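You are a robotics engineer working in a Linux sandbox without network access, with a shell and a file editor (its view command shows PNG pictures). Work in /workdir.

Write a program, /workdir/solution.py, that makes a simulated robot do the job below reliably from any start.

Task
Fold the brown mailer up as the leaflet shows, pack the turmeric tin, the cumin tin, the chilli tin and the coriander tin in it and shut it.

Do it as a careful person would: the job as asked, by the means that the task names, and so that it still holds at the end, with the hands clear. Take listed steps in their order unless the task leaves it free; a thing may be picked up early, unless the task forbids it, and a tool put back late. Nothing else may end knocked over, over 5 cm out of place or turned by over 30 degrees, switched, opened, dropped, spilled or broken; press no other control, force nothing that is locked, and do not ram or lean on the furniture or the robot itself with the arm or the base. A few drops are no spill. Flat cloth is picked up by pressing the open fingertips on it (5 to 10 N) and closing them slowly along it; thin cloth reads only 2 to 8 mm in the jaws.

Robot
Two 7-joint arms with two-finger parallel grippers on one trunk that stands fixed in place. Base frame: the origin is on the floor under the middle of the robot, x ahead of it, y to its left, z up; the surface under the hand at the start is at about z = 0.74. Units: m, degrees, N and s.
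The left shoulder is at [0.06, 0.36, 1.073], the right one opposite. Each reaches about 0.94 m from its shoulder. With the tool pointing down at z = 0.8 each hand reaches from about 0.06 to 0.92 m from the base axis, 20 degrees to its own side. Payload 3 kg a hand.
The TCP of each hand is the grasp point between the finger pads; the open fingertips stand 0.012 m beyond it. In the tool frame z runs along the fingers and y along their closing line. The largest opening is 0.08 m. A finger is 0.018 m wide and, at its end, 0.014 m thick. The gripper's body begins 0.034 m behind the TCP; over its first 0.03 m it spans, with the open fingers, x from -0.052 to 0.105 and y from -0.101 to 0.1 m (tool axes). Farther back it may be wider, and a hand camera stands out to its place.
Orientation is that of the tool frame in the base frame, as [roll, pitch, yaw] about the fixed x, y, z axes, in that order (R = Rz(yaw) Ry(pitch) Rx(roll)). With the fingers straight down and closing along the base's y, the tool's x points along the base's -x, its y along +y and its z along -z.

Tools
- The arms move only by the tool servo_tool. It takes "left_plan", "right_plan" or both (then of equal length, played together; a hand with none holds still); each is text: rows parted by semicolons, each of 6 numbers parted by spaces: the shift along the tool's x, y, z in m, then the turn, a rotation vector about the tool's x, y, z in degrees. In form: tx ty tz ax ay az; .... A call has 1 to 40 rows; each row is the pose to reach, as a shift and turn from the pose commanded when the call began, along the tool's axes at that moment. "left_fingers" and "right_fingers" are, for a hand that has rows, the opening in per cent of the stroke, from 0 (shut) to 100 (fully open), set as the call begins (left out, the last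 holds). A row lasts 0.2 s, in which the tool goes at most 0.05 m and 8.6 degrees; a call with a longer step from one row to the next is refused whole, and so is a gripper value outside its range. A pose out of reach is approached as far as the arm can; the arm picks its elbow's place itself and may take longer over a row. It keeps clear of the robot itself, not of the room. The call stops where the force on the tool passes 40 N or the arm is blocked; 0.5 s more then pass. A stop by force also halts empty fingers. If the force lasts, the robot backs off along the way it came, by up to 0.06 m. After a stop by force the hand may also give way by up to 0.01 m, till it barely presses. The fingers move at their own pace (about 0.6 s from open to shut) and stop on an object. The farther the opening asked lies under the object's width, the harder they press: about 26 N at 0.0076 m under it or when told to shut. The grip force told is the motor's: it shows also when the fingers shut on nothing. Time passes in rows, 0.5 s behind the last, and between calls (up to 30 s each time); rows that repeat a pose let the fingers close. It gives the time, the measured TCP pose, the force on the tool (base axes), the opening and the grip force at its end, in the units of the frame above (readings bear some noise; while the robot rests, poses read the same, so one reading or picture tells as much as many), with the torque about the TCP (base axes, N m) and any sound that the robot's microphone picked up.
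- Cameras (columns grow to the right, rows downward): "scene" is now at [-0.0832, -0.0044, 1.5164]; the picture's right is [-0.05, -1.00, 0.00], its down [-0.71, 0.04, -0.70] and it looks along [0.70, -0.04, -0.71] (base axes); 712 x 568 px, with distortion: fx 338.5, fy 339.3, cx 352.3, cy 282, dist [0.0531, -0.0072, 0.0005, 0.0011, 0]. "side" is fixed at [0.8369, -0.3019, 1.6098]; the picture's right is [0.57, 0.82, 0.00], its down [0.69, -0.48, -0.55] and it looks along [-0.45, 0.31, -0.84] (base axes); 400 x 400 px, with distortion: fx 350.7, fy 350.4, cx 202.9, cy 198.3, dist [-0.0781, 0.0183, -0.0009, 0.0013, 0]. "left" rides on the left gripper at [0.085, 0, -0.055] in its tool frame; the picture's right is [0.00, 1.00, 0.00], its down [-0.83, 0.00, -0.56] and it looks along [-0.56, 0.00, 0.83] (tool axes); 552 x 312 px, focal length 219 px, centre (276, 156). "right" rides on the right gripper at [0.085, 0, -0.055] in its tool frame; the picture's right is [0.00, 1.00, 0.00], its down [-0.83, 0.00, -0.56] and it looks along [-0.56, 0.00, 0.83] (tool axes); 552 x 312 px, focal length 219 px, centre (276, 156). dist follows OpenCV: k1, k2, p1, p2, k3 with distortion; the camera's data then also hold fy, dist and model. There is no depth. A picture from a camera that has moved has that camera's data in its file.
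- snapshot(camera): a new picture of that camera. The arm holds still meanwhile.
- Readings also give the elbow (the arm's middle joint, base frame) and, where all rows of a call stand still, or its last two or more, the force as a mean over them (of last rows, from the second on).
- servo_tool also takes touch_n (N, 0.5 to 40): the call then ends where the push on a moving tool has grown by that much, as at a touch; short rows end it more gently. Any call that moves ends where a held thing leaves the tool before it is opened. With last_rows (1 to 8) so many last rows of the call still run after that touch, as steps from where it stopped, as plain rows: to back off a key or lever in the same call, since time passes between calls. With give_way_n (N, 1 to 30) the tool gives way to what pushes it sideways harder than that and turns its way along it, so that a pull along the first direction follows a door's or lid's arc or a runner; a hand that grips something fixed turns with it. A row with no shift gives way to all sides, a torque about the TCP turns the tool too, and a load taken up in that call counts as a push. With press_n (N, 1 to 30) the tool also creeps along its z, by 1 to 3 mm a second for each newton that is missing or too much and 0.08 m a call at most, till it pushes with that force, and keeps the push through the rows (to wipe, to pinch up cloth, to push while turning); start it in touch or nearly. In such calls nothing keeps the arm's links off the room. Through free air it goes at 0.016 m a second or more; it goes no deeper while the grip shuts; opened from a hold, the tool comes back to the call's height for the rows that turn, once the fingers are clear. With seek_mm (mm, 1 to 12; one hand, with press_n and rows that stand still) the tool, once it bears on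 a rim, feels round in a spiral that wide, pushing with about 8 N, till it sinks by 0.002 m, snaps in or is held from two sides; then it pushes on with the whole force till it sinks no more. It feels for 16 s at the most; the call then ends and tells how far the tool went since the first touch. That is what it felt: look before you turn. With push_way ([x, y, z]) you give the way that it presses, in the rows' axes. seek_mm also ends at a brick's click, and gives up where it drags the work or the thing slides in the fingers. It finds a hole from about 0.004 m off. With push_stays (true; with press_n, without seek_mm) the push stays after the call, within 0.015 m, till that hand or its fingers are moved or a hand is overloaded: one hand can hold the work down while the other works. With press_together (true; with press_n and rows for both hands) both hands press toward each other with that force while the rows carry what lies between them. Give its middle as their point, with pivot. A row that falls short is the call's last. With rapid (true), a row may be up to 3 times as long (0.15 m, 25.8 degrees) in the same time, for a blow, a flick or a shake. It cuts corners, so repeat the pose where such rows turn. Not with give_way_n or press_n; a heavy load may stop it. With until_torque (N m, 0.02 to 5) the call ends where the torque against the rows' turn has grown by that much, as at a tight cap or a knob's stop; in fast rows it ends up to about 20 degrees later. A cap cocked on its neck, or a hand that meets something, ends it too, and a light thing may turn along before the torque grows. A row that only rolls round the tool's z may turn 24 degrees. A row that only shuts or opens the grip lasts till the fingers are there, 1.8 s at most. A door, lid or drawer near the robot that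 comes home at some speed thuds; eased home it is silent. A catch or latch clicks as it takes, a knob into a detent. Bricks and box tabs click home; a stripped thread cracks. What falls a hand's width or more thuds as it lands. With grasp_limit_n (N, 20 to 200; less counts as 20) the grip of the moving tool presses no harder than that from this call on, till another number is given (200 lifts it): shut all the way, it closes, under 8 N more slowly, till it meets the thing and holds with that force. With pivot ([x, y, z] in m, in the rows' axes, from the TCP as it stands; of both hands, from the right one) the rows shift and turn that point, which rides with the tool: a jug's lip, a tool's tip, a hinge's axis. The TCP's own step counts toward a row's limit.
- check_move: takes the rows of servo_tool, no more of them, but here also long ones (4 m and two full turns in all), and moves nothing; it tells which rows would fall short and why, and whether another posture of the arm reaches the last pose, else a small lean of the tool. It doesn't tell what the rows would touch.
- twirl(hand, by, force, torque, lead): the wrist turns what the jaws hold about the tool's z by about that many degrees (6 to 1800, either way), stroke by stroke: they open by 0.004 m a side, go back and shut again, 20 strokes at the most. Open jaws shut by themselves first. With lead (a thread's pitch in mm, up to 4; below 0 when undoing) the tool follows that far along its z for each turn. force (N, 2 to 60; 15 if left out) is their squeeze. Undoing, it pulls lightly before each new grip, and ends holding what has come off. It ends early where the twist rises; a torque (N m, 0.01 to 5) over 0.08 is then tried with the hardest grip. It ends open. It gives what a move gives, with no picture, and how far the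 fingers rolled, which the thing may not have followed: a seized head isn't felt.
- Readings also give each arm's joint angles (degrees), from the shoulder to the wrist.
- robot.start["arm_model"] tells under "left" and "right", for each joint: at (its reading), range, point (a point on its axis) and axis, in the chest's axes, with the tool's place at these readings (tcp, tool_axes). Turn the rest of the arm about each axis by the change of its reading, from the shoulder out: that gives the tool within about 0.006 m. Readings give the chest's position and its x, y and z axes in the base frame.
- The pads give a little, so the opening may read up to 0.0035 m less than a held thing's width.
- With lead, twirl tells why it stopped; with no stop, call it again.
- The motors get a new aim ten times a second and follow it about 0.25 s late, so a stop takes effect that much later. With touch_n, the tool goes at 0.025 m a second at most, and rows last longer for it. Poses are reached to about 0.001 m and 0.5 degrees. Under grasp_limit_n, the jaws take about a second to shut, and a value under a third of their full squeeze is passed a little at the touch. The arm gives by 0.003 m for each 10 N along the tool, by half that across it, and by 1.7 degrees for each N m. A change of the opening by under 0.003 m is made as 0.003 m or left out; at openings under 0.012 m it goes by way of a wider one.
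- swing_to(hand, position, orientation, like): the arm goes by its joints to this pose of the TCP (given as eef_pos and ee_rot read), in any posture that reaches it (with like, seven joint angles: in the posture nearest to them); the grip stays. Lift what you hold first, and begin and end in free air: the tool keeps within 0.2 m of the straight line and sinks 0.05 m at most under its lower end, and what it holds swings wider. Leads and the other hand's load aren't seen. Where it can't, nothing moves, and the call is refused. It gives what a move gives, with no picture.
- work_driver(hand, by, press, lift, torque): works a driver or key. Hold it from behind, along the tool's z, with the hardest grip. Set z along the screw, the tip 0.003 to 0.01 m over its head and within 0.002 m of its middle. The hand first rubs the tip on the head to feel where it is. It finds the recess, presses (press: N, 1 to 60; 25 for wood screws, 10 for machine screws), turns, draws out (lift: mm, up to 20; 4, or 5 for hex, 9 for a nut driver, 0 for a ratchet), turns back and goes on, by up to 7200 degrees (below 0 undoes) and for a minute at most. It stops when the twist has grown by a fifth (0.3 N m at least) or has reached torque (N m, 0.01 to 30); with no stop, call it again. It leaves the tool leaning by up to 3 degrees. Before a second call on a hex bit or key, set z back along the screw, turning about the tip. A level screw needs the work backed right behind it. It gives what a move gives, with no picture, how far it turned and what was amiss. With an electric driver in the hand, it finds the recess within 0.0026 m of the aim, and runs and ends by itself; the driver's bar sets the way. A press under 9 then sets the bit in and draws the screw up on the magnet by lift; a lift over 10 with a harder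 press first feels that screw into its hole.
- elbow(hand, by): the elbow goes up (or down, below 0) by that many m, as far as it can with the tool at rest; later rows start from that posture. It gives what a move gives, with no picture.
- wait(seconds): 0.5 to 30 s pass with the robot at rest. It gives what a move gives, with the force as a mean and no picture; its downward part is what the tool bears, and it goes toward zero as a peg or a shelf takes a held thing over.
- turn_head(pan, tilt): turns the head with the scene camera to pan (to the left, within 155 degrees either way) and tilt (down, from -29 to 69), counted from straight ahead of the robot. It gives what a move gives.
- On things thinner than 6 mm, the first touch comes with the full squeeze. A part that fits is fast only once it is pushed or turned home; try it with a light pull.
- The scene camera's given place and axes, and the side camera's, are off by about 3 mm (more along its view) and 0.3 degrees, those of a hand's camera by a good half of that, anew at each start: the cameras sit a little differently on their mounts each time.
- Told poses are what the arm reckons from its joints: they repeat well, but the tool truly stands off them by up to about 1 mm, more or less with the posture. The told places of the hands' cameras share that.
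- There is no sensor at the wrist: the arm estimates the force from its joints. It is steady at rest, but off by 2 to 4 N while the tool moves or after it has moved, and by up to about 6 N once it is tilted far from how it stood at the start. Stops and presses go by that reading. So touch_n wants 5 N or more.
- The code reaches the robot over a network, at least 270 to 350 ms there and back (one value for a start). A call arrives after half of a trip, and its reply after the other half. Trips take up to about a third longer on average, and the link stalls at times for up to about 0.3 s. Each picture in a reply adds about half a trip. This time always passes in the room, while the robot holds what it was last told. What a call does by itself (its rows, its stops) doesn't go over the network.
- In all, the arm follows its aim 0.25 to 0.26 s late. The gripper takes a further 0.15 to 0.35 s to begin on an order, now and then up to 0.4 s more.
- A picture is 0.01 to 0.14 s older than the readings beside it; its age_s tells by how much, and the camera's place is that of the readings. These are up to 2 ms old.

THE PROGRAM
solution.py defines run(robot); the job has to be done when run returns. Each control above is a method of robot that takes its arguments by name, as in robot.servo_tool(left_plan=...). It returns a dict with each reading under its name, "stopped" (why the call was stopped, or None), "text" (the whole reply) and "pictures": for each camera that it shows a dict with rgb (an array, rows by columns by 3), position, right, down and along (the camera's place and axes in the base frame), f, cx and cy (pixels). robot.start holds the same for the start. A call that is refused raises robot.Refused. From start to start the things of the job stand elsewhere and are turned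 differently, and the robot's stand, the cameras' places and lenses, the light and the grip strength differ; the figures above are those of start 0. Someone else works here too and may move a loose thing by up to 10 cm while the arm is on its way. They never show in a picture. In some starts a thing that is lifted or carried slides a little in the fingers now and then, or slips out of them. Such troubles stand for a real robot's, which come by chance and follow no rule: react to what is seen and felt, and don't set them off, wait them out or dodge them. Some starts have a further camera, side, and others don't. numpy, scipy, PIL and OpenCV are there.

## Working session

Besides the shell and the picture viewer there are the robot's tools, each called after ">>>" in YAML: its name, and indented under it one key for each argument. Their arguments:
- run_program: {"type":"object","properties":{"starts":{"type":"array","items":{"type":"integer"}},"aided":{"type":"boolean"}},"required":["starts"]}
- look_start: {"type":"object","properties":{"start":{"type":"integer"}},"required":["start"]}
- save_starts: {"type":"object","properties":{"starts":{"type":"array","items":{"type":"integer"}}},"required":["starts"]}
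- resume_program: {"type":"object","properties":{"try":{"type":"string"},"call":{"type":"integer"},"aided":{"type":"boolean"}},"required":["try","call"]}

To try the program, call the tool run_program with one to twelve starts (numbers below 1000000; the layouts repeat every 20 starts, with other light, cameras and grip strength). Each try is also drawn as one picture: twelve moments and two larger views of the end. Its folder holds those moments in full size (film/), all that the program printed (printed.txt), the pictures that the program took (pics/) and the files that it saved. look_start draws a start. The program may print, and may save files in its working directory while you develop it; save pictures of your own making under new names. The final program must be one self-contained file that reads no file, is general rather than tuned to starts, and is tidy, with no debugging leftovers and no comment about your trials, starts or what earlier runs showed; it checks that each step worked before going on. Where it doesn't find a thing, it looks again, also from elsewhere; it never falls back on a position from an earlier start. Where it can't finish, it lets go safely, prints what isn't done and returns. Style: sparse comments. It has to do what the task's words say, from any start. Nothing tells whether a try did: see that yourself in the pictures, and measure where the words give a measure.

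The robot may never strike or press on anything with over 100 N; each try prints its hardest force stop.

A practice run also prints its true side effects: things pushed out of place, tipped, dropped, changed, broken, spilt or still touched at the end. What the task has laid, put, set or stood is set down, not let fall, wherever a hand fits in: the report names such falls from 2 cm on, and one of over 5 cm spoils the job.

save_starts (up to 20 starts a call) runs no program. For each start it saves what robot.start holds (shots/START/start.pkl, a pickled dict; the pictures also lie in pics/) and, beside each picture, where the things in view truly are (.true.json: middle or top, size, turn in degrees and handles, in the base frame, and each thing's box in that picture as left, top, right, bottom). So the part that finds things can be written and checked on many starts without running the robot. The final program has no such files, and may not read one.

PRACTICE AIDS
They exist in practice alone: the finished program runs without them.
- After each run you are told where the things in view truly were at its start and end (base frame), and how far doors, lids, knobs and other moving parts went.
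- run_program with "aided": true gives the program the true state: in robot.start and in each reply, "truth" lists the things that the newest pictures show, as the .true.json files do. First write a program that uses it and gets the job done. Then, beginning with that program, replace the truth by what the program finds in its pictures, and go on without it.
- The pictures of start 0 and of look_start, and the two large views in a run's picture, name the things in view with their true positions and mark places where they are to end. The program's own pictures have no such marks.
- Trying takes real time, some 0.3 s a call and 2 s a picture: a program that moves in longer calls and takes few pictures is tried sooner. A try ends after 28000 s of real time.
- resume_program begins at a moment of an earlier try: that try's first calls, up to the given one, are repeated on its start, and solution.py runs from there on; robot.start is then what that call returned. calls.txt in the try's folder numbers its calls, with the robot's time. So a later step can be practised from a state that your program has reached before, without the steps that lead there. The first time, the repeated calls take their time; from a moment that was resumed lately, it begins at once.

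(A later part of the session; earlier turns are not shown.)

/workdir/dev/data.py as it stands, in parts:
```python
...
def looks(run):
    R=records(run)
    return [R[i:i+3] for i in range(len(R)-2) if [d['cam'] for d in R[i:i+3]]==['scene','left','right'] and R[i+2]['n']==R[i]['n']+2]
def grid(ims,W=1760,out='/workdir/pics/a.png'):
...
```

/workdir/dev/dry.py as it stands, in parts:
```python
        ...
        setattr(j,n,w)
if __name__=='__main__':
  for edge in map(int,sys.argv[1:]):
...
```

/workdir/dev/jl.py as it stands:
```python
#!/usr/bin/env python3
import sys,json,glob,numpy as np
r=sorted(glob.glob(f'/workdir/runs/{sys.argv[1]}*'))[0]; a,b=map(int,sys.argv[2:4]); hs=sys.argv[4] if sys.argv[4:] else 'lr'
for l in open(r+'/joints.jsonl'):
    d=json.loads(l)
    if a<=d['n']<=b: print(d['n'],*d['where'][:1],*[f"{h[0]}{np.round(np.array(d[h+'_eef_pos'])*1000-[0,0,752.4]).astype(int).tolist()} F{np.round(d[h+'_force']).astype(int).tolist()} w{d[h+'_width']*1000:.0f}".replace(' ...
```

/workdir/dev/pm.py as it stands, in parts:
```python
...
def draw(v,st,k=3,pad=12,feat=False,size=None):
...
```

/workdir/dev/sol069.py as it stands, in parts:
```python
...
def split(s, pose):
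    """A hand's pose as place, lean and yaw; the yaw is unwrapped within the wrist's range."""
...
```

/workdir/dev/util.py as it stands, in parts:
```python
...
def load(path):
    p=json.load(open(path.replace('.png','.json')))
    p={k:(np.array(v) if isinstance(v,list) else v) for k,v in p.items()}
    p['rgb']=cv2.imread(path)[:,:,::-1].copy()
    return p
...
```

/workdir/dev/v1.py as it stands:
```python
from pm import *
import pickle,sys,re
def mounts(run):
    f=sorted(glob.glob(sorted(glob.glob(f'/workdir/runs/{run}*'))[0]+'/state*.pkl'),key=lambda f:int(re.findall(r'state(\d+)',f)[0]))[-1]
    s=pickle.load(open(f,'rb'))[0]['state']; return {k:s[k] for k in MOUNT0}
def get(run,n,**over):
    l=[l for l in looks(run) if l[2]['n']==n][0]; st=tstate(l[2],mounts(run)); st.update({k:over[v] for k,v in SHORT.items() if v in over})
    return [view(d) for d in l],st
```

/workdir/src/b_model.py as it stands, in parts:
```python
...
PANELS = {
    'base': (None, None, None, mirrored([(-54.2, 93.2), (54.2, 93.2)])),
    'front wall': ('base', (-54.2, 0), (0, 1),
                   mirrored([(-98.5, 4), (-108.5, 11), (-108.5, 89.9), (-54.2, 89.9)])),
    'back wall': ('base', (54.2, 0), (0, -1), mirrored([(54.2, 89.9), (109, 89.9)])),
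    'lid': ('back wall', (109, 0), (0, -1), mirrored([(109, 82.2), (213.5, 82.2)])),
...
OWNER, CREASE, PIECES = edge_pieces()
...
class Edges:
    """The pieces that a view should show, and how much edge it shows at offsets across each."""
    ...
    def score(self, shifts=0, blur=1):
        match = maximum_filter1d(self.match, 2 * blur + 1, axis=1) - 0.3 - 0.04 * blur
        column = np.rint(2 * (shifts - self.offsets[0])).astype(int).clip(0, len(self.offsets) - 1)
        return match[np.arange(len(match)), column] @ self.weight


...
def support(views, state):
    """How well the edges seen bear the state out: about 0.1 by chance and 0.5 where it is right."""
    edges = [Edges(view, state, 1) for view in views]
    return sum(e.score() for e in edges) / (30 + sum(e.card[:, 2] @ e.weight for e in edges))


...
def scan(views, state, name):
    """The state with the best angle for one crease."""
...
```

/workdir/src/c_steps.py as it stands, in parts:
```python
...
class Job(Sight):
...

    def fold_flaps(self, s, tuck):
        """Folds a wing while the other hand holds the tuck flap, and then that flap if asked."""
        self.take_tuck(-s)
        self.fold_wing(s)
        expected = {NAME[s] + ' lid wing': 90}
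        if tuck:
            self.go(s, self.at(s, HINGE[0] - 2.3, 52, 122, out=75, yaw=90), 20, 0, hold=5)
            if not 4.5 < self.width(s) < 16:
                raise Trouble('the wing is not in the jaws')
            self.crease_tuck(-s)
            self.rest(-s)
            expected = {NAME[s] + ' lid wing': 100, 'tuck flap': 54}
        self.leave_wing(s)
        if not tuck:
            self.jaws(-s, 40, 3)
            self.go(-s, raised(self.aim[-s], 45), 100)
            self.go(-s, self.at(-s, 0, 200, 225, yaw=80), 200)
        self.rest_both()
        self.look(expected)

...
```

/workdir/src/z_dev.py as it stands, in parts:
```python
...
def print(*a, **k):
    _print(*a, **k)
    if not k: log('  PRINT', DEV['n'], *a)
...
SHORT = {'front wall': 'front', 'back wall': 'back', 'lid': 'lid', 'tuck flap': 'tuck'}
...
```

```bash
cd /workdir/dev
cat > x4.py <<'E'
from v1 import *
def curve(views,state,name):
    family=[name]
    for child,panel in PANELS.items(): family+=[child]*(panel[0] in family)
    among=np.isin(OWNER,[list(PANELS).index(k) for k in family]); angles=np.r_[-15:100:1.5]; total=0
    for view in views:
        tries=[Edges(view,{**state,name:a},1.5,among) for a in angles]
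        scores,weights=np.array([(e.score(0,3),e.card[:,3]@e.weight) for e in tries]).T
        total=total+scores-weights*max(0,scores.sum()/(weights.sum()+1))
    return angles,total
if __name__=='__main__':
 for run in ('076_start26','076_start20','076_start27','076_start29','076_start12','076_start31'):
    for l in looks(run)[-2:]:
        n=l[2]['n'] ; vs,st=get(run,n); a,t=curve(vs,st,'lid')
        print(run[-2:],n,round(st['lid']),*[f'{a[m][t[m].argmax()]:.0f}:{t[m].max():.0f}' for m in (a<12,(a>12)&(a<60),(a>60)&(a<83),a>83)], f"sup {support(vs,st):.2f} {support(vs,{**st,'lid':90-st['lid']}):.2f}",end=' | ')
    l=[l for l in looks(run) if l[2]['where'] and 'fold_flaps' in l[2]['where'][0]][-1]; vs,st=get(run,l[2]['n']); a,t=curve(vs,st,'lid')
    print(round(st['lid']),*[f'{a[m][t[m].argmax()]:.0f}:{t[m].max():.0f}' for m in (a<12,(a>12)&(a<60),(a>60)&(a<83),a>83)])
E
python3 x4.py; ./jl.py 076_start12 483 500; ./jl.py 076_start20 504 512; grep -h "shut_lid l\|ease_wing\|leave_wing r" ../runs/076*/log.txt | cut -c5-70 | paste - - - | sed 's/  */ /g'
```

```text
26 504 0 3:-0 54:-4 82:16 87:37 sup 0.53 0.47 | 26 507 0 3:0 48:-5 82:15 87:36 sup 0.52 0.46 | -1 0:2 50:3 82:16 88:36
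20 515 90 10:-10 39:4 82:26 90:42 sup 0.50 0.45 | 20 518 90 10:-9 39:4 82:25 86:41 sup 0.50 0.45 | 1 -2:-2 51:-7 82:14 90:39
27 541 90 -15:-16 51:4 82:33 87:56 sup 0.52 0.43 | 27 544 90 -15:-16 51:4 82:32 87:55 sup 0.52 0.43 | 1 4:-4 48:-7 82:15 87:35
29 531 90 10:-5 15:-3 82:38 87:73 sup 0.55 0.41 | 29 534 90 10:-6 15:-3 82:38 87:73 sup 0.55 0.41 | -1 -2:3 51:5 82:13 90:36
12 504 90 4:-23 56:3 82:37 87:71 sup 0.53 0.39 | 12 507 90 4:-24 58:4 82:40 87:72 sup 0.54 0.40 | 1 4:-1 58:-6 82:14 92:37
31 497 90 -9:-18 38:3 82:32 87:53 sup 0.52 0.42 | 31 500 90 -9:-18 38:3 82:32 87:53 sup 0.52 0.43 | 1 4:-4 50:-10 82:13 92:35
483 ease_wing+8 l[498,77,108] F[-5,2,3] w0 r[499,-106,52] F[-3,-2,19] w56
484 ease_wing+9 l[473,68,108] F[-2,2,2] w0 r[499,-106,52] F[-3,-1,18] w56
485 ease_wing+10 l[502,258,166] F[-3,1,2] w0 r[499,-106,52] F[-3,-2,19] w56
486 shut+4 l[520,280,150] F[-1,0,0] w0 r[499,-106,52] F[-2,-1,18] w56
490 shut_lid+14 l[553,-21,186] F[-2,1,2] w44 r[499,-106,52] F[-4,-2,19] w56
491 shut_lid+15 l[480,-23,74] F[-5,3,6] w45 r[500,-106,51] F[-1,-1,16] w56
492 shut_lid+16 l[460,-23,78] F[1,4,3] w50 r[500,-106,50] F[-1,-2,14] w56
493 shut_lid+17 l[457,-24,56] F[-2,2,5] w50 r[500,-106,50] F[-1,-2,15] w56
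494 shut_lid+18 l[457,-24,55] F[-2,1,4] w50 r[500,-106,50] F[-1,-2,14] w56
495 shut_lid+19 l[457,-23,74] F[-2,1,0] w50 r[500,-106,50] F[-1,-2,15] w56
496 shut_lid+20 l[456,-23,135] F[-3,1,1] w50 r[500,-106,50] F[-1,-3,14] w56
497 shut+7 l[457,-23,134] F[-2,1,1] w50 r[500,-134,96] F[0,-2,1] w56
498 shut+8 l[520,279,150] F[-2,2,2] w50 r[500,-134,95] F[1,-2,2] w56
499 shut+8 l[520,280,150] F[-2,1,1] w50 r[500,-134,95] F[1,-2,2] w56
500 shut+8 l[520,280,150] F[-2,2,1] w50 r[520,-280,150] F[-1,1,-1] w56
504 shut_lid+16 l[459,-19,77] F[2,0,1] w50 r[498,-102,52] F[-2,-1,19] w56
505 shut_lid+17 l[456,-19,54] F[2,0,2] w50 r[498,-102,52] F[-2,-1,19] w56
506 shut_lid+18 l[456,-19,54] F[2,0,2] w50 r[498,-102,52] F[-2,-1,19] w56
507 shut_lid+19 l[455,-20,74] F[1,0,-1] w50 r[498,-102,52] F[-2,-1,18] w56
508 shut_lid+20 l[455,-20,134] F[2,0,-1] w50 r[498,-102,52] F[-1,-1,18] w56
509 shut+7 l[456,-20,134] F[1,0,-1] w50 r[496,-132,95] F[0,1,-1] w56
510 shut+8 l[520,281,149] F[2,-1,-1] w50 r[497,-132,96] F[0,0,0] w56
511 shut+8 l[519,280,150] F[2,-1,-1] w50 r[520,-281,151] F[0,1,-1] w56
512 shut+9 l[520,280,150] F[2,-1,-1] w50 r[520,-280,150] F[0,1,-1] w56
leave_wing r t916 rlw=85	ease_wing l t997 llw=91	shut_lid l t1042 off[-12.7 6.2 8.5] back=91 lid=90 tuck=90 rl
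leave_wing r t947 off[1.5 0.4 0.2] rlw=86	ease_wing l t1029 F20 llw=90	shut_lid l t1076 back=91 lid=90 tuck=89 rlw=89
leave_wing r t976 rlw=88	ease_wing l t1061 llw=84	shut_lid l t1106 back=91 lid=90 tuck=90 llw=88?
leave_wing r t931 rlw=86	ease_wing l t1013 llw=85	shut_lid l t1058 back=91 lid=89 tuck=90 llw=88?
leave_wing r t939 rlw=89	ease_wing l t1022 llw=91	shut_lid l t1066 back=91 lid=90 tuck=90
leave_wing r t913 rlw=88	ease_wing l t994 llw=84	shut_lid l t1005 off[ 2.5 -0.1 0.1] 
leave_wing r t1012 rlw=85	shut_lid l t1121 back=91 lid=90 tuck=90 rlw=89	leave_wing r t993 off[ 0.2 1.5 -0.1] rlw=88
shut_lid l t1104 back=91 lid=90 tuck=90	leave_wing r t983 rlw=86	ease_wing l t1067 llw=89
shut_lid l t1112 back=91 lid=89 tuck=90 rlw=89	leave_wing r t901 off[1.9 0.6 0.1] rlw=87	ease_wing l t981 F20 llw=90
shut_lid l t1025 off[-1.4 -0.5 0.6] back=91 lid=90 tuck=90		
```

```bash
cd /workdir/dev; cat > fp.py <<'E'
# for each crease: the scan on the look before its step (should stay low) and after it (should be right)
from v1 import *
import os
EXP={'front wall':85,'back wall':80,'right back ear':74,'left back ear':74,'left front ear':86,'right front ear':86,'right outer wall':89.5,'left outer wall':89.5,'right lid wing':90,'left lid wing':100,'tuck flap':54}
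def cases(runs):
    for run in runs:
        LS=[l for l in looks(run) if not l[2]['where'] or l[2]['where'][0].split('+')[0] not in('take_front','take_tuck','pack','carry','drag_to_edge')]
        for k,e in EXP.items():
            i=next((i for i,l in enumerate(LS) if l[2]['angle'][SHORT[k]]>e-25),None)
            if i: yield run,k,e,LS[i-1][2]['n'],LS[i][2]['n']
if __name__=='__main__':
    runs=[os.path.basename(r) for r in sorted(glob.glob('/workdir/runs/076*'))]; res={}
    for run,k,e,*ns in cases(runs):
        for t,n in enumerate(ns):
            vs,st=get(run,n); res.setdefault((k,t),[]).append(round(scan(vs,{**st,k:e},k)[k]-st[k]))
    for k in EXP: print(k,'before',*res[k,0],'after',*res[k,1])
E
time python3 fp.py
```

```text
front wall before -1 2 -1 -4 -1 -8 -1 -15 -1 -1 after 0 -6 0 0 0 -1 -2 -1 -1 1
back wall before -10 -11 -10 -10 -11 -9 -10 -12 -11 1 after 0 -1 -1 -1 0 -1 0 -1 -1 0
right back ear before 0 -7 -3 -3 0 0 -3 0 -7 0 after 0 1 0 0 0 0 1 -1 0 1
left back ear before 0 0 0 4 4 0 4 0 0 4 after 2 1 1 1 2 2 2 1 1 2
left front ear before -4 -3 -1 0 1 -2 -4 0 -2 -4 after -3 -3 8 8 8 0 -2 0 8 8
right front ear before 0 -3 -1 0 -2 -2 0 -3 -2 0 after -3 8 8 -2 8 1 8 0 -3 -2
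right outer wall before -1 93 86 -5 93 100 -5 -1 2 2 after 0 0 0 0 0 -3 0 0 0 0
left outer wall before -1 -1 -1 -1 -1 -1 -1 100 -1 2 after 0 -3 0 -3 0 0 0 0 0 -3
right lid wing before 86 87 76 87 76 56 87 49 91 72 after 1 1 -1 0 -3 -5 1 -1 0 -1
left lid wing before 76 86 93 100 100 100 93 44 99 76 after 4 0 1 4 1 1 4 -17 4 1
tuck flap before -7 -10 -10 -11 -7 -4 -4 -8 -15 -10 after 6 3 2 7 3 3 -39 2 6 2
real	1m3.668s
user	1m2.777s
sys	0m0.672s
```

```bash
cd /workdir/dev; cat > x5.py <<'E'
from fp import *
ims=[]
for run,k,e,a,b in cases(['076_start20']):
    if k=='right lid wing': ns=[a]
    if k=='tuck flap': ns.append(b)
for n in ns:
    vs,st=get('076_start20',n); ims+=[draw(v,st,size=400) for v in vs]
grid(ims,1500)
E
python3 x5.py
```

```text
(no output)
```

View /workdir/pics/a.png

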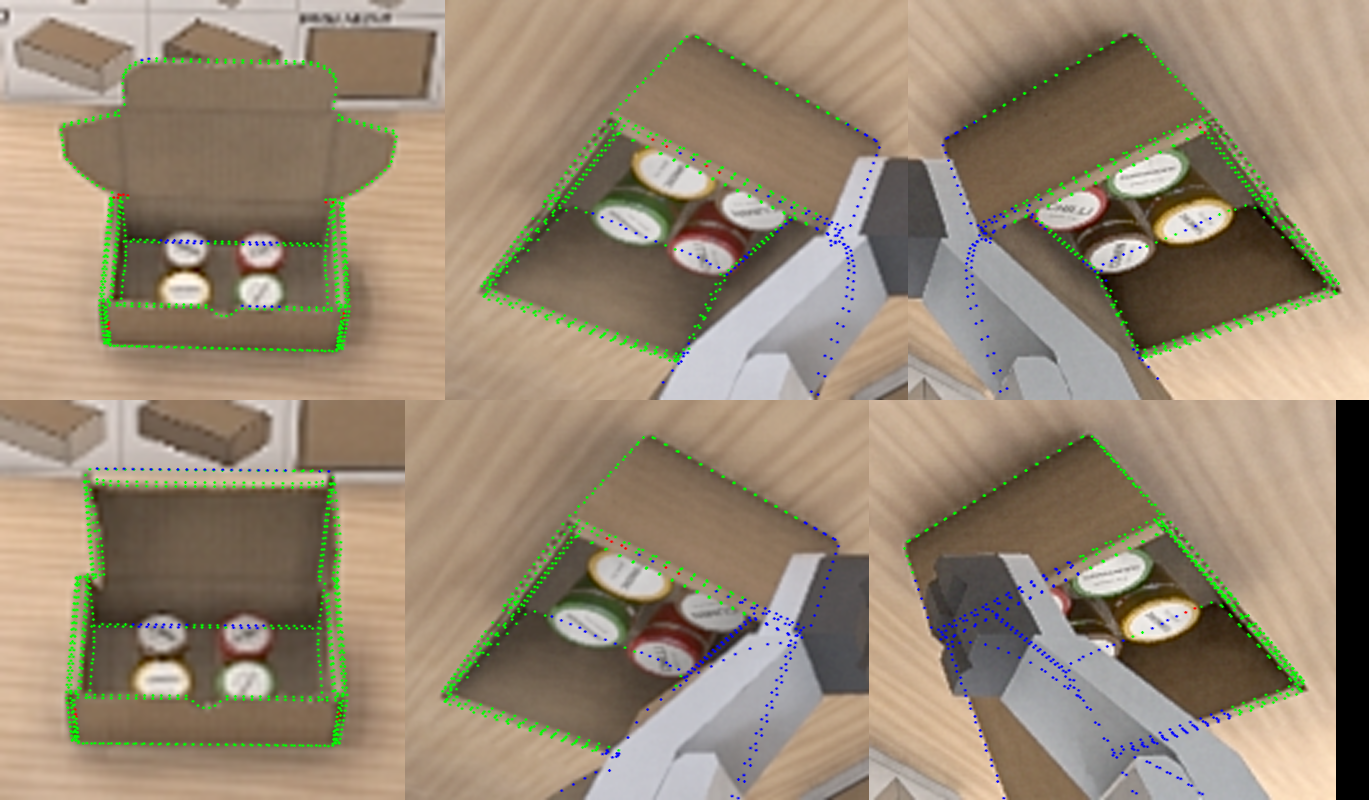

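```bash
cd /workdir/dev; cat > fp2.py <<'E'
from fp import *
import pickle
EXP['lid']=90
runs=[os.path.basename(r) for r in sorted(glob.glob('/workdir/runs/076*'))]; D=[]
for run,k,e,*ns in cases(runs):
    family=[k]
    for child,panel in PANELS.items(): family+=[child]*(panel[0] in family)
    among=np.isin(OWNER,[list(PANELS).index(x) for x in family])
    for t,n in enumerate(ns):
        vs,st=get(run,n); angles=np.r_[e,-15:125:1.5 if k in('back wall','lid') else 3.5]; V=[]
        for v in vs:
            rest=Edges(v,st,1.5,~among); T=[]
            for a in angles:
                E=Edges(v,{**st,k:a},1.5,among)
                d=E.middle[:,None]-rest.middle[None]
                taken=((abs((d*rest.normal).sum(2))<2.5)&(norm(d,axis=2)<10)&(abs(E.normal@rest.normal.T)>.9)).any(1)
                T.append((E.match.max(1,initial=0),E.card[:,3],E.weight,taken))
            V.append(T)
        D.append((k,t,st[k],angles,V))
pickle.dump(D,open('/tmp/fp.pkl','wb'))
E
time python3 fp2.py; cat > fp3.py <<'E'
import pickle,numpy as np,itertools
D=pickle.load(open('/tmp/fp.pkl','rb'))
def run(p,base,ex,prior,show=False):
    res={}
    for k,t,true,angles,V in D:
        total=-np.minimum(abs(angles-angles[0]),30)/30*prior
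        for T in V:
            sw=np.array([((m**p)@w,w.sum()) for m,c,w0,tk in T for w in [w0*c*(1-ex*tk)]]); s,w=sw.T
            total=total+s-w*base*s.sum()/(w.sum()+1)
        res.setdefault((k,t),[]).append(round(angles[total.argmax()]-true))
    if show:
        for k in dict.fromkeys(k for k,t in res): print(k,'before',*res[k,0],'after',*res[k,1])
    return [sum(abs(x)>16 for (k,t),v in res.items() if t==tt for x in v) for tt in(0,1)]
if __name__=='__main__':
  for p in (1,4,10,25):
    print(p,*[f'{b},{ex},{pr}:{run(p,b,ex,pr)}'.replace(' ','') for b,ex,pr in itertools.product((1,1.3),(0,1),(1,3))])
E
python3 fp3.py
```

```text
1 1,0,1:[7,0] 1,0,3:[21,0] 1,1,1:[4,8] 1,1,3:[19,2] 1.3,0,1:[1,1] 1.3,0,3:[1,0] 1.3,1,1:[4,5] 1.3,1,3:[17,0]
4 1,0,1:[13,0] 1,0,3:[17,0] 1,1,1:[2,6] 1,1,3:[8,0] 1.3,0,1:[6,0] 1.3,0,3:[13,0] 1.3,1,1:[2,4] 1.3,1,3:[6,0]
10 1,0,1:[23,0] 1,0,3:[25,0] 1,1,1:[0,3] 1,1,3:[10,0] 1.3,0,1:[16,0] 1.3,0,3:[20,0] 1.3,1,1:[0,4] 1.3,1,3:[7,0]
25 1,0,1:[25,0] 1,0,3:[37,0] 1,1,1:[3,0] 1,1,3:[33,0] 1.3,0,1:[23,0] 1.3,0,3:[31,0] 1.3,1,1:[2,2] 1.3,1,3:[33,0]
real	1m25.785s
user	1m25.267s
sys	0m0.676s
```

```bash
cd /workdir && wc -l src/*.py && cat src/a_core.py
```

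```text
  190 src/a_core.py
  339 src/b_model.py
  101 src/b_sight.py
  739 src/c_steps.py
  107 src/z_dev.py
 1476 total
"""Folds the mailer, packs the four tins and shuts the lid.

Lengths are in mm and angles in degrees. The mailer's frame has its origin on the table under
the middle of the base: u runs toward the lid, v sideways (toward the hand in question), z up.
"""
from itertools import product

import cv2
import numpy as np
from numpy.linalg import inv, norm
from scipy.ndimage import maximum_filter1d
from scipy.optimize import linear_sum_assignment
from scipy.spatial import ConvexHull
from scipy.spatial.transform import Rotation

L, R = 1, -1
NAME = {L: 'left', R: 'right'}
TABLE = 740.0
TIP = 12.4
HALF = 1.3
TINS = ('turmeric', 'cumin', 'chilli', 'coriander')
ELBOW_UP = np.array([12, 3, -3, 144, 1, 33, -35.0])
ELBOW_OUT = np.array([-68, 25, 75, 141, -38, 40, -8.0])


class Trouble(Exception):
    """A step did not go as planned."""


def sin(a):
    return np.sin(np.radians(a))


def cos(a):
    return np.cos(np.radians(a))


def rot(axis, angle):
    return Rotation.from_euler(axis, angle, degrees=True).as_matrix()


def rigid(shift, turn=np.eye(3)):
    pose = np.eye(4)
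    pose[:3, :3], pose[:3, 3] = turn, shift
    return pose


def on_table(x, y, yaw=0):
    return rigid([x, y, TABLE], rot('z', yaw))


def heading(frame):
    return np.degrees(np.arctan2(frame[1, 0], frame[0, 0]))


def raised(pose, height):
    return rigid([0, 0, height]) @ pose


WORLD = on_table(0, 0)
DOWN = rot('y', 180)


def split(s, pose):
    """A hand's pose as place, lean and yaw; the yaw is unwrapped within the wrist's range."""
    turn = pose[:3, :3] @ DOWN.T
    lean = np.cross([0, 0, 1], turn[:, 2])
    lean *= np.arctan2(norm(lean), turn[2, 2]) / max(norm(lean), 1e-9)
    yaw = heading(Rotation.from_rotvec(-lean).as_matrix() @ turn)
    return np.r_[pose[:3, 3], np.degrees(lean[:2]), (130 - s * yaw) % 360 - 130]


def join(s, q):
    lean = Rotation.from_rotvec([q[3], q[4], 0], degrees=True).as_matrix()
    return rigid(q[:3], lean @ rot('z', -s * q[5]) @ DOWN)


class Arms:
    """Both arms, moved along lists of poses."""

    def __init__(self, robot):
        self.robot, self.reply = robot, robot.start
        self.aim = {s: self.pose(s) for s in NAME}
        self.box = WORLD
        self.clicks = 0

    def pose(self, s):
        turn = Rotation.from_euler('xyz', self.reply[NAME[s] + '_ee_rot'], degrees=True)
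        return rigid(np.array(self.reply[NAME[s] + '_eef_pos']) * 1000, turn.as_matrix())

    def width(self, s):
        return self.reply[NAME[s] + '_width'] * 1000

    def tip_height(self, s):
        return self.pose(s)[2, 3] - TABLE - TIP

    def at(self, s, u, v, z, out=0, back=0, yaw=0, tip=(0, 0), frame=None):
        """The pose that puts a point of the fingertips' plane at (u, v, z).

        The hand leans out to its own side and back toward the lid. At yaw 0 its camera is toward
        the robot, at 90 outward; tip is then (toward the camera, toward the lid).
        """
        turn = rot('x', -s * out) @ rot('y', back) @ rot('z', -s * yaw) @ DOWN
        place = np.array([u, s * v, z]) - turn @ [tip[0], s * tip[1], TIP]
        return (self.box if frame is None else frame) @ rigid(place, turn)

    def shifted(self, s, u=0, v=0, z=0, pose=None):
        return rigid(self.box[:3, :3] @ [u, s * v, z]) @ (self.aim[s] if pose is None else pose)

    def over(self, s, goal, height):
        """A way to the goal that crosses no lower than this height of the TCP."""
        return [raised(p, max(0, TABLE + height - p[2, 3])) for p in (self.aim[s], goal)] + [goal]

    def rows(self, s, way, speed, turn):
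        rows, here = [], split(s, self.aim[s])
        for pose in way if isinstance(way, list) else [way]:
            step = split(s, pose) - here
            seconds = max(norm(step[:3]) / speed, (norm(step[3:5]) + abs(step[5])) / turn)
            count = max(1, int(np.ceil(seconds / 0.2 - 1e-6)))
            rows += [join(s, here + step * (i + 1) / count) for i in range(count)]
            here = here + step
        return rows

    def plan(self, s, rows):
        steps = [inv(self.aim[s]) @ pose for pose in rows]
        steps = [[*d[:3, 3] / 1000, *Rotation.from_matrix(d[:3, :3]).as_rotvec(True)] for d in steps]
        return '; '.join(' '.join(f'{x:.5f}' for x in step) for step in steps)

    def call(self, tool, **arguments):
        try:
            reply = getattr(self.robot, tool)(**arguments)
        except self.robot.Refused as refusal:
            raise Trouble(f'a move was refused ({refusal})')
        self.reply = {**self.reply, **reply}
        self.clicks += str(reply.get('heard')).count('click')
        return reply

    def move(self, ways, speed=150, turn=40, grip=None, hold=0, soft=False, **options):
        """Plays the ways together. A stop raises Trouble or, if soft, gives False."""
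        rows = {s: self.rows(s, way, speed, turn) for s, way in ways.items()}
        count = max(map(len, rows.values())) + hold
        rows = {s: way + way[-1:] * (count - len(way)) for s, way in rows.items()}
        fingers = {NAME[s] + '_fingers': width / 0.8 for s, width in (grip or {}).items()}
        for first in range(0, count, 40):
            part = {s: way[first:first + 40] for s, way in rows.items()}
            plans = {NAME[s] + '_plan': self.plan(s, way) for s, way in part.items()}
            reply = self.call('servo_tool', **plans, **fingers, **options)
            self.aim.update({s: way[-1] for s, way in part.items()})
            short = [s for s in rows if NAME[s] + ' hand out of reach' in reply['text']]
            if not (reply['stopped'] or short):
                continue
            meant = dict(self.aim)
            self.aim.update({s: self.pose(s) for s in (NAME if reply['stopped'] else short)})
            if soft:
                return False
            if short or 'held thing left' not in reply['stopped']:
                raise Trouble(reply['stopped'] or 'a pose was out of reach')
            # Card that slides off a finger stops the call too; go on from the nearest row.
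            near = min(range(first, min(count, first + 40)), key=lambda i: sum(
                norm((rows[s][i] - self.aim[s])[:3, 3]) for s in rows))
            meant.update({s: way[near:] for s, way in rows.items()})
            return self.move(meant, speed, turn, grip, **options)
        return True

    def go(self, s, way, speed=150, grip=None, **options):
        return self.move({s: way}, speed, grip=None if grip is None else {s: grip}, **options)

    def jaws(self, s, width, hold=4):
        self.go(s, self.aim[s], grip=width, hold=hold)

    def wait(self, seconds):
        self.call('wait', seconds=seconds)

    def settle(self, s, posture):
        """Brings a drifted elbow back, in stages so that the hand stays where it is."""
        place = (self.aim[s][:3, 3] / 1000).tolist()
        turn = Rotation.from_matrix(self.aim[s][:3, :3]).as_euler('xyz', degrees=True).tolist()
        joints = np.array(self.reply[NAME[s] + '_joint angles'])
        stages = int((max(*abs(posture - joints)[:3], abs(joints[4]) - 90) + 25) // 35)
        for i in range(stages):
            like = joints + (posture - joints) * (i + 1) / stages
            self.call('swing_to', hand=NAME[s], position=place, orientation=turn, like=like.tolist())
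            if self.reply['stopped']:
                self.aim = {s: self.pose(s) for s in NAME}
                raise Trouble(self.reply['stopped'])

    def snapshot(self, camera):
        return self.call('snapshot', camera=camera)['pictures'][camera]
```

```bash
cd /workdir && cat src/b_model.py
```

```text
# The blank, laid flat: each panel's parent, a point and the axis of its crease, and its outline.

def mirrored(half):
    return half + [(u, -v) for u, v in half[::-1]]


PANELS = {
    'base': (None, None, None, mirrored([(-54.2, 93.2), (54.2, 93.2)])),
    'front wall': ('base', (-54.2, 0), (0, 1),
                   mirrored([(-98.5, 4), (-108.5, 11), (-108.5, 89.9), (-54.2, 89.9)])),
    'back wall': ('base', (54.2, 0), (0, -1), mirrored([(54.2, 89.9), (109, 89.9)])),
    'lid': ('back wall', (109, 0), (0, -1), mirrored([(109, 82.2), (213.5, 82.2)])),
    'tuck flap': ('lid', (213.5, 0), (0, -1),
                  mirrored([(213.5, 77.3), (243, 77.3), (253, 73.5), (260, 65), (262.5, 55)])),
}
EAR = [(57, 89.9), (57, 139.4), (92, 139.4), (106, 114.5), (107, 89.9)]
TABS = [(51.7, 155.1), (49, 208.4), (37, 208.4), (36, 211.2), (20, 211.2), (19, 208.4)]
WING = [(113, 82.2), (113, 90), (122, 103), (138, 117), (157, 127.5), (191, 127.5), (206.5, 82.2)]
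for side in NAME:
    for part, parent, outline in (
            ('front ear', 'front wall', [(-u, v) for u, v in EAR]),
            ('back ear', 'back wall', EAR),
            ('outer wall', 'base', [(55, 93.2), (55, 148.4), (-55, 148.4), (-55, 93.2)]),
            ('wall top', NAME[side] + ' outer wall', [(52, 148.4), (52, 155.1), (-52, 155.1), (-52, 148.4)]),
            ('inner wall', NAME[side] + ' wall top', TABS + [(-u, v) for u, v in TABS[::-1]]),
            ('lid wing', 'lid', WING)):
        PANELS[f'{NAME[side]} {part}'] = (parent, (0, side * outline[0][1]), (side, 0),
                                          [(u, side * v) for u, v in outline])
SLOTS = [[(a * 17, b * 84), (a * 39.5, b * 84), (a * 39.5, b * 88.6), (a * 17, b * 88.6)]
         for a in (1, -1) for b in (1, -1)]


def edge_pieces():
    """Short pieces of every panel's rim, on both faces: panel, crease, ends and a point inside."""
    names, pieces = list(PANELS), []
    shapes = [np.float32(panel[3]) for panel in PANELS.values()]
    for i, shape in [*enumerate(shapes), *((0, np.float32(slot)) for slot in SLOTS)]:
        for a, b in zip(shape, np.roll(shape, 1, 0)):
            if norm(b - a) < 6:
                continue
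            ends = np.linspace(a, b, max(1, round(norm(b - a) / 12)) + 1)
            for p, q in zip(ends, ends[1:]):
                middle, across = (p + q) / 2, np.array([a[1] - b[1], b[0] - a[0]]) / norm(b - a)
                across *= cv2.pointPolygonTest(shapes[i], (middle + across).tolist(), False)
                beyond = [j for j, other in enumerate(shapes) if j != i
                          and cv2.pointPolygonTest(other, (middle - across / 2).tolist(), False) > 0]
                crease = names[max(i, beyond[0])] if beyond else None
                pieces += [(i, crease, [[*x, z, 1] for x in (p, q, middle + 5 * across)]) for z in (0, 2 * HALF)]
    owners, creases, points = zip(*pieces)
    return np.array(owners), creases, np.array(points)


OWNER, CREASE, PIECES = edge_pieces()
PLACE = {'x': 10, 'y': 10, 'yaw': 5}
HAND_CAMERA = rigid([85, 0, -55], rot('y', -34) @ rot('z', 90))
HULLS = [ConvexHull(panel[3]).equations for panel in PANELS.values()]


def panel_frames(state):
    frames = {'base': on_table(state['x'], state['y'], state['yaw'])}
    for name, (parent, point, axis, _) in PANELS.items():
        if parent:
            turn, point = cv2.Rodrigues(np.radians(state[name]) * np.r_[axis, 0.0])[0], np.r_[point, HALF]
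            frames[name] = frames[parent] @ rigid(point - turn @ point, turn)
    return np.array(list(frames.values()))


def piece_points(state):
    return np.einsum('nij,nkj->nki', panel_frames(state)[OWNER, :3], PIECES)


def hidden(state, points, eye):
    """Which of the points a panel hides from the eye."""
    result = np.zeros(len(points), bool)
    for frame, hull in zip(panel_frames(state), HULLS):
        local, local_eye = ((p - frame[:3, 3]) @ frame[:3, :3] - [0, 0, HALF] for p in (points, eye))
        share = local[:, 2] / (local[:, 2] - local_eye[2] + 1e-9)
        hit = local[:, :2] + share[:, None] * (local_eye[:2] - local[:, :2])
        result |= (share > 0) & (share < 1) & ((hit @ hull[:, :2].T + hull[:, 2]).max(1) < -0.05)
    return result


def table_grid(xs, ys, height=0):
    x, y = np.meshgrid(xs, ys, indexing='ij')
    return np.stack([x, y, np.full(x.shape, TABLE + height)], -1)


class View:
    """A picture, with its colours scaled so that wood grain and noise count little."""

    def __init__(self, camera, picture, width=None):
        self.camera, self.lens = camera, picture
        self.told = rigid(np.array(picture['position']) * 1000,
                          np.array([picture[k] for k in ('right', 'down', 'along')]).T)
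        log = np.log(cv2.GaussianBlur(picture['rgb'].astype('f'), (0, 0), 0.7) + 6)
        self.clear = np.ones(log.shape[:2], 'f')
        if width is not None:
            self.mask_fingers(width)
        # Colour as redness, yellowness and brightness, counted from that of the table.
        colour = log @ np.float32([[1, 0, 0], [-1, 1, 1], [0, -1, 0]])
        table = self.project({}, table_grid(range(400, 660, 10), range(-420, 421, 10)))
        table = self.read(colour, table)[self.read(self.clear, table) > 0.9]
        table = table if len(table) > 100 else colour.reshape(-1, 3)
        warmth = table[:, :2].sum(1)
        self.colour = colour - np.median(table[warmth >= np.median(warmth)], axis=0)
        self.pale = np.clip((-0.12 - self.colour[..., :2].sum(2)) / 0.18, 0, 1)
        self.brown = self.clear * (self.pale < 0.6) * (abs(self.colour[..., 0] - 0.1) < 0.3)
        steps = np.concatenate([np.gradient(log, axis=k)[self.brown > 0][::7] for k in (0, 1)])
        calm = steps = np.r_[steps, 0.01 * np.eye(3)]
        for _ in range(4):
            whiten = np.linalg.cholesky(inv(calm.T @ calm / len(calm) + 1e-7 * np.eye(3)))
            calm = steps[norm(steps @ whiten, axis=1) < 3.2]
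        self.plain = (log @ whiten).astype('f')

    def mask_fingers(self, width):
        tool = self.told @ inv(HAND_CAMERA)
        for s in NAME:
            for slices in (((14, 17), (-5, 17)), ((-5, 17), (-45, 36))):
                corners = [[x, s * (width / 2 + y), z, 1] for z, thick in slices
                           for x in (-11, 11) for y in (-2, thick)]
                pixels = self.project({}, np.array(corners) @ tool[:3].T).astype(np.int32)
                cv2.fillConvexPoly(self.clear, cv2.convexHull(pixels), 0)

    def pose(self, state):
        """The camera's frame, with the error of its mount taken out."""
        mount = np.array([state.get((self.camera, i), 0.0) for i in range(6)])
        return self.told @ rigid(mount[:3], cv2.Rodrigues(np.radians(mount[3:]))[0])

    def project(self, state, points):
        pose, lens = self.pose(state), self.lens
        x, y, z = np.moveaxis((points - pose[:3, 3]) @ pose[:3, :3], -1, 0)
        x, y = (np.where(z > 1, np.clip(c / np.maximum(z, 1), -1.8, 1.8), 1.8) for c in (x, y))
        k1, k2, p1, p2, k3 = lens.get('dist', np.zeros(5))
        r = x * x + y * y
        gain = 1 + r * (k1 + r * (k2 + r * k3))
        x, y = x * gain + 2 * p1 * x * y + p2 * (r + 2 * x * x), y * gain + p1 * (r + 2 * y * y) + 2 * p2 * x * y
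        return np.stack([lens['cx'] + lens['f'] * x, lens['cy'] + lens.get('fy', lens['f']) * y], -1)

    @staticmethod
    def read(image, pixels, border=cv2.BORDER_CONSTANT):
        flat = pixels.reshape(len(pixels), -1, 2).astype('f')
        values = cv2.remap(image, flat, None, cv2.INTER_LINEAR, borderMode=border)
        return values.reshape(pixels.shape[:-1] + image.shape[2:])


class Edges:
    """The pieces that a view should show, and how much edge it shows at offsets across each."""

    def __init__(self, view, state, reach, among=True):
        self.view, self.offsets = view, np.arange(-reach, reach + 0.1, 0.5)
        index = np.flatnonzero(np.array([crease is None or state[crease] > 35 for crease in CREASE]) & among)
        points = piece_points(state)[index]
        pixels = view.project(state, points)
        along, middle = pixels[:, 1] - pixels[:, 0], pixels[:, :2].mean(1)
        length = norm(along, axis=1) + 1e-9
        shown = ((middle > 3) & (middle < np.array(view.clear.shape[::-1]) - 4)).all(1) & (length > 1.5)
        shown &= ~hidden(state, points[:, :2].mean(1), view.pose(state)[:3, 3])
        self.index, self.middle = index[shown], middle[shown]
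        self.normal = (along[:, ::-1] * [1, -1] / length[:, None])[shown]
        # The edges of a panel seen edge-on fall together and must not count twice.
        spread = abs(((pixels[shown, 2] - self.middle) * self.normal).sum(1)) / length[shown]
        self.weight = np.minimum(length[shown] / 8, 1) * np.clip(10 * spread, 0.35, 1)
        self.match = self.card = np.zeros((len(self.index), len(self.offsets)))
        if not len(self.index):
            return
        across = np.arange(-reach - 0.5, reach + 0.6, 0.5)[:, None] * self.normal[:, None]
        spots = self.middle[:, None] + np.linspace(-0.4, 0.4, 5)[:, None] * along[shown, None]
        colours = view.read(view.plain, spots[:, :, None] + across[:, None], cv2.BORDER_REPLICATE).mean(1)
        strength = ((colours[:, 2:] - colours[:, :-2]) ** 2).sum(2)
        # Where the panel's own side of the edge isn't brown, the robot is in the way.
        self.card = (view.read(view.brown, pixels[shown, 2, None] + across[:, 1:-1])
                     * view.read(view.clear, self.middle[:, None] + across[:, 1:-1])) > 0.9
        self.match = np.where(self.card, strength / (strength + 9), 0.25)

    def slopes(self, state, nudges):
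        """Pixels across each piece for each unit of the nudged parameters."""
        shifts = [((self.view.project(other, points[self.index]) - self.middle) * self.normal).sum(1)
                  for other, points in nudges]
        return (np.array(shifts[1:]) - shifts[0]).T / 0.1

    def score(self, shifts=0, blur=1):
        match = maximum_filter1d(self.match, 2 * blur + 1, axis=1) - 0.3 - 0.04 * blur
        column = np.rint(2 * (shifts - self.offsets[0])).astype(int).clip(0, len(self.offsets) - 1)
        return match[np.arange(len(match)), column] @ self.weight


def nudged(state, keys):
    states = [state] + [{**state, k: state[k] + 0.1} for k in keys]
    return [(other, piece_points(other)[:, :2].mean(1)) for other in states]


def support(views, state):
    """How well the edges seen bear the state out: about 0.1 by chance and 0.5 where it is right."""
    edges = [Edges(view, state, 1) for view in views]
    return sum(e.score() for e in edges) / (30 + sum(e.card[:, 2] @ e.weight for e in edges))


def slide(views, state, span, turn):
    """The best place for the mailer on a grid around its present one, and the score there."""
    steps = np.linspace(-1, 1, 13)
    changes = np.stack(np.meshgrid(span * steps, span * steps, turn * steps), -1).reshape(-1, 3)
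    total, nudges = 0, nudged(state, PLACE)
    for view in views:
        scale = view.lens['f'] / max(150, norm(view.told[:3, 3] - [state['x'], state['y'], TABLE]))
        edges = Edges(view, state, round(2.2 * span * scale))
        total = total + edges.score(changes @ edges.slopes(state, nudges).T, round(span * scale / 5))
    best = changes[np.argmax(total - 0.01 * norm(changes, axis=1))]
    return total.max(), {**state, **{k: state[k] + d for k, d in zip(PLACE, best)}}


def scan(views, state, name):
    """The state with the best angle for one crease."""
    family = [name]
    for child, panel in PANELS.items():
        family += [child] * (panel[0] in family)
    among = np.isin(OWNER, [list(PANELS).index(k) for k in family])

    angles = np.r_[state[name], -15:125:1.5 if name in ('back wall', 'lid') else 3.5]
    total = -np.minimum(abs(angles - state[name]), 30) / 10
    for view in views:
        tries = [Edges(view, {**state, name: angle}, 1.5, among) for angle in angles]
        scores, weights = np.array([(e.score(0, 3), e.card[:, 3] @ e.weight) for e in tries]).T
        total += scores - weights * max(0, scores.sum() / (weights.sum() + 1))
    return {**state, name: angles[total.argmax()]}


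def refine(views, state, spread, widths=(2.5, 1.8, 1.2, 0.9, 0.9)):
    """Draws the model's edges onto those seen. spread: the free parameters and how far each may be off."""
    start, state = state, dict(state)
    for width in widths:
        matrix = np.diag([1 / x ** 2 for x in spread.values()])
        vector = matrix @ [start[k] - state[k] for k in spread]
        nudges = nudged(state, spread)
        for view in views:
            edges = Edges(view, state, round(3 * width))
            slopes = edges.slopes(state, nudges)
            bell = np.exp(-0.5 * (edges.offsets / width) ** 2)
            pull = edges.card * edges.match ** 3 * bell / bell.sum()
            weight = edges.weight / (pull.sum(1) + 0.05)
            matrix += slopes.T @ (slopes * (weight * pull.sum(1))[:, None])
            vector += slopes.T @ (weight * (pull @ edges.offsets))
        for k, step in zip(spread, np.linalg.solve(matrix, vector)):
            state[k] += 1.6 * step
    return state


def fit(views, state, loose=(), unknown=()):
    """Fits the mailer near its expected place. Loose creases may be a little off, unknown ones a lot."""
    state = slide(views, state, 18, 6)[1]
    for _ in range(2 if unknown else 1):
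        state = refine(views, state, PLACE, (2.5, 1.8, 1.2))
        for name in unknown:
            state = scan(views, state, name)
        state = refine(views, state, {**PLACE, **dict.fromkeys(loose, 1.5)})
    return state


def search(views, state, span, turn):
    """Looks for the mailer far and wide, in the first view, and checks the best places in all."""
    shifts, turns = np.arange(-span, span + 1, 40), np.arange(-turn, turn + 1, 15)
    found = [slide(views[:1], {**state, 'x': state['x'] + x, 'y': state['y'] + y, 'yaw': state['yaw'] + a}, 24, 9)
             for x in shifts for y in shifts for a in turns]
    found = [slide(views[:1], place, 12, 4) for _, place in sorted(found, key=lambda f: -f[0])[:30]]
    found = [fit(views, place) for _, place in sorted(found, key=lambda f: -f[0])[:6]]
    return max(found, key=lambda place: support(views, place))


def roundness(inside, outside, inner, outer):
    """On a 2 mm grid: the mean of one map over a disc, less that of another on the worst part of a ring."""
    dx, dy = np.mgrid[-36:37:2, -36:37:2]
    radius, octant = np.hypot(dx, dy), np.arctan2(dy, dx) // (np.pi / 4) % 8
    disc, arcs = radius <= inner, [(abs(radius - outer) < 2) & (octant == k) for k in range(8)]
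    ring = np.sort([cv2.filter2D(outside, -1, arc / arc.sum()) for arc in arcs], 0)
    return cv2.filter2D(inside, -1, disc / disc.sum()) - ring[-3:].mean(0)


def padded_grid(xs, ys, height):
    return table_grid(*(np.arange(low - 24, high + 24, 2) for low, high in (xs, ys)), height)


def peaks(grid, score, least):
    places, grid, score = [], grid[12:-12, 12:-12], score[12:-12, 12:-12].clip(0)
    while score.max() > least:
        near = norm(grid - grid.reshape(-1, 3)[score.argmax()], axis=2)
        weight = score ** 2 * (near < 9)
        places.append(np.tensordot(weight, grid[..., :2]) / weight.sum())
        score[near < 33] = 0
    return places


def find_labels(views, state, xs, ys):
    """Places of the tins' pale round labels within these bounds, the likeliest first."""
    grid, total = padded_grid(xs, ys, 27), 0
    for view in views:
        pixels = view.project(state, grid)
        pale, seen = view.read(view.pale * view.clear, pixels), view.read(view.clear, pixels)
        label = pale * np.clip(view.read(view.colour, pixels)[..., 2] + 1.1, 0, 1)
        total = total + np.maximum(roundness(label, np.maximum(pale, 0.7 - seen), 13, 20.5) - 0.25, 0)
    return peaks(grid, total, 0.25)


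def find_lumps(views, state, xs, ys):
    """Places where something of a tin's size stands out from its ground, whichever way up it lies."""
    grid, odd, seen = padded_grid(xs, ys, 19), 0, 0.5
    for view in views:
        pixels = view.project(state, grid)
        covered = hidden(state, grid.reshape(-1, 3), view.pose(state)[:3, 3]).reshape(grid.shape[:2])
        shown = view.read(view.clear, pixels) * ~covered
        colour = np.uint8(np.clip(view.read(view.colour, pixels) * 80 + 150, 0, 255))
        change = norm(cv2.absdiff(colour, cv2.medianBlur(colour, 41)) * [2, 2, 1], axis=2)
        odd, seen = odd + shown * np.clip(change / 20 - 0.6, 0, 1), seen + shown
    return peaks(grid, roundness(odd / seen, odd / seen, 17, 33), 0.3)


def tint(views, state, place):
    """How yellow, plain, red and green a tin's rim and side are."""
    turn = np.arange(0, 360, 15)
    rim = np.concatenate([np.c_[place + r * np.c_[cos(turn), sin(turn)], 0 * turn + TABLE + z]
                          for r, z in ((18, 26), (20, 18))])
    colours = [view.read(view.colour, pixels)[view.read(view.clear - view.pale, pixels) > 0.9]
               for view in views for pixels in [view.project(state, rim)]]
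    low, high = np.percentile(np.concatenate(colours + [np.zeros((1, 3))]), [15, 85], axis=0)
    return [high[1] - 0.2, 0.1, high[0] - 0.15, -1.5 * low[0] - 0.1]


def find_table(views, state):
    """The x of the table's front edge and of the leaflet's foot; the y of the leaflet's ends and of the room's wall."""
    xs, ys = np.arange(195, 1000), np.arange(-700, 440, 4)
    pixels = [view.project(state, table_grid(xs, ys)) for view in views]
    shade = np.median([view.read(view.colour, p)[:, ys > -500, 2] for view, p in zip(views, pixels)], axis=0)
    edge = xs[np.median(shade[6:290] - shade[:284], axis=1).argmax() + 3]
    pale = np.min([view.read(view.pale, p) for view, p in zip(views, pixels)], axis=0)
    row = np.argmax((pale[:, abs(ys) < 470].mean(1) > 0.2) & (xs > edge + 380))
    band = np.convolve(pale[row + 4:row + 20].max(0) * (ys > -500), np.ones(105), 'same')
    middle = ys[band > band.max() - 3].mean()
    beyond = (pale[abs(xs - edge - 200) < 180].mean(0) > 0.6) & (ys < -500)
    return edge, xs[row], (middle - 215, middle + 215), ys[beyond].max(initial=ys[0])
```

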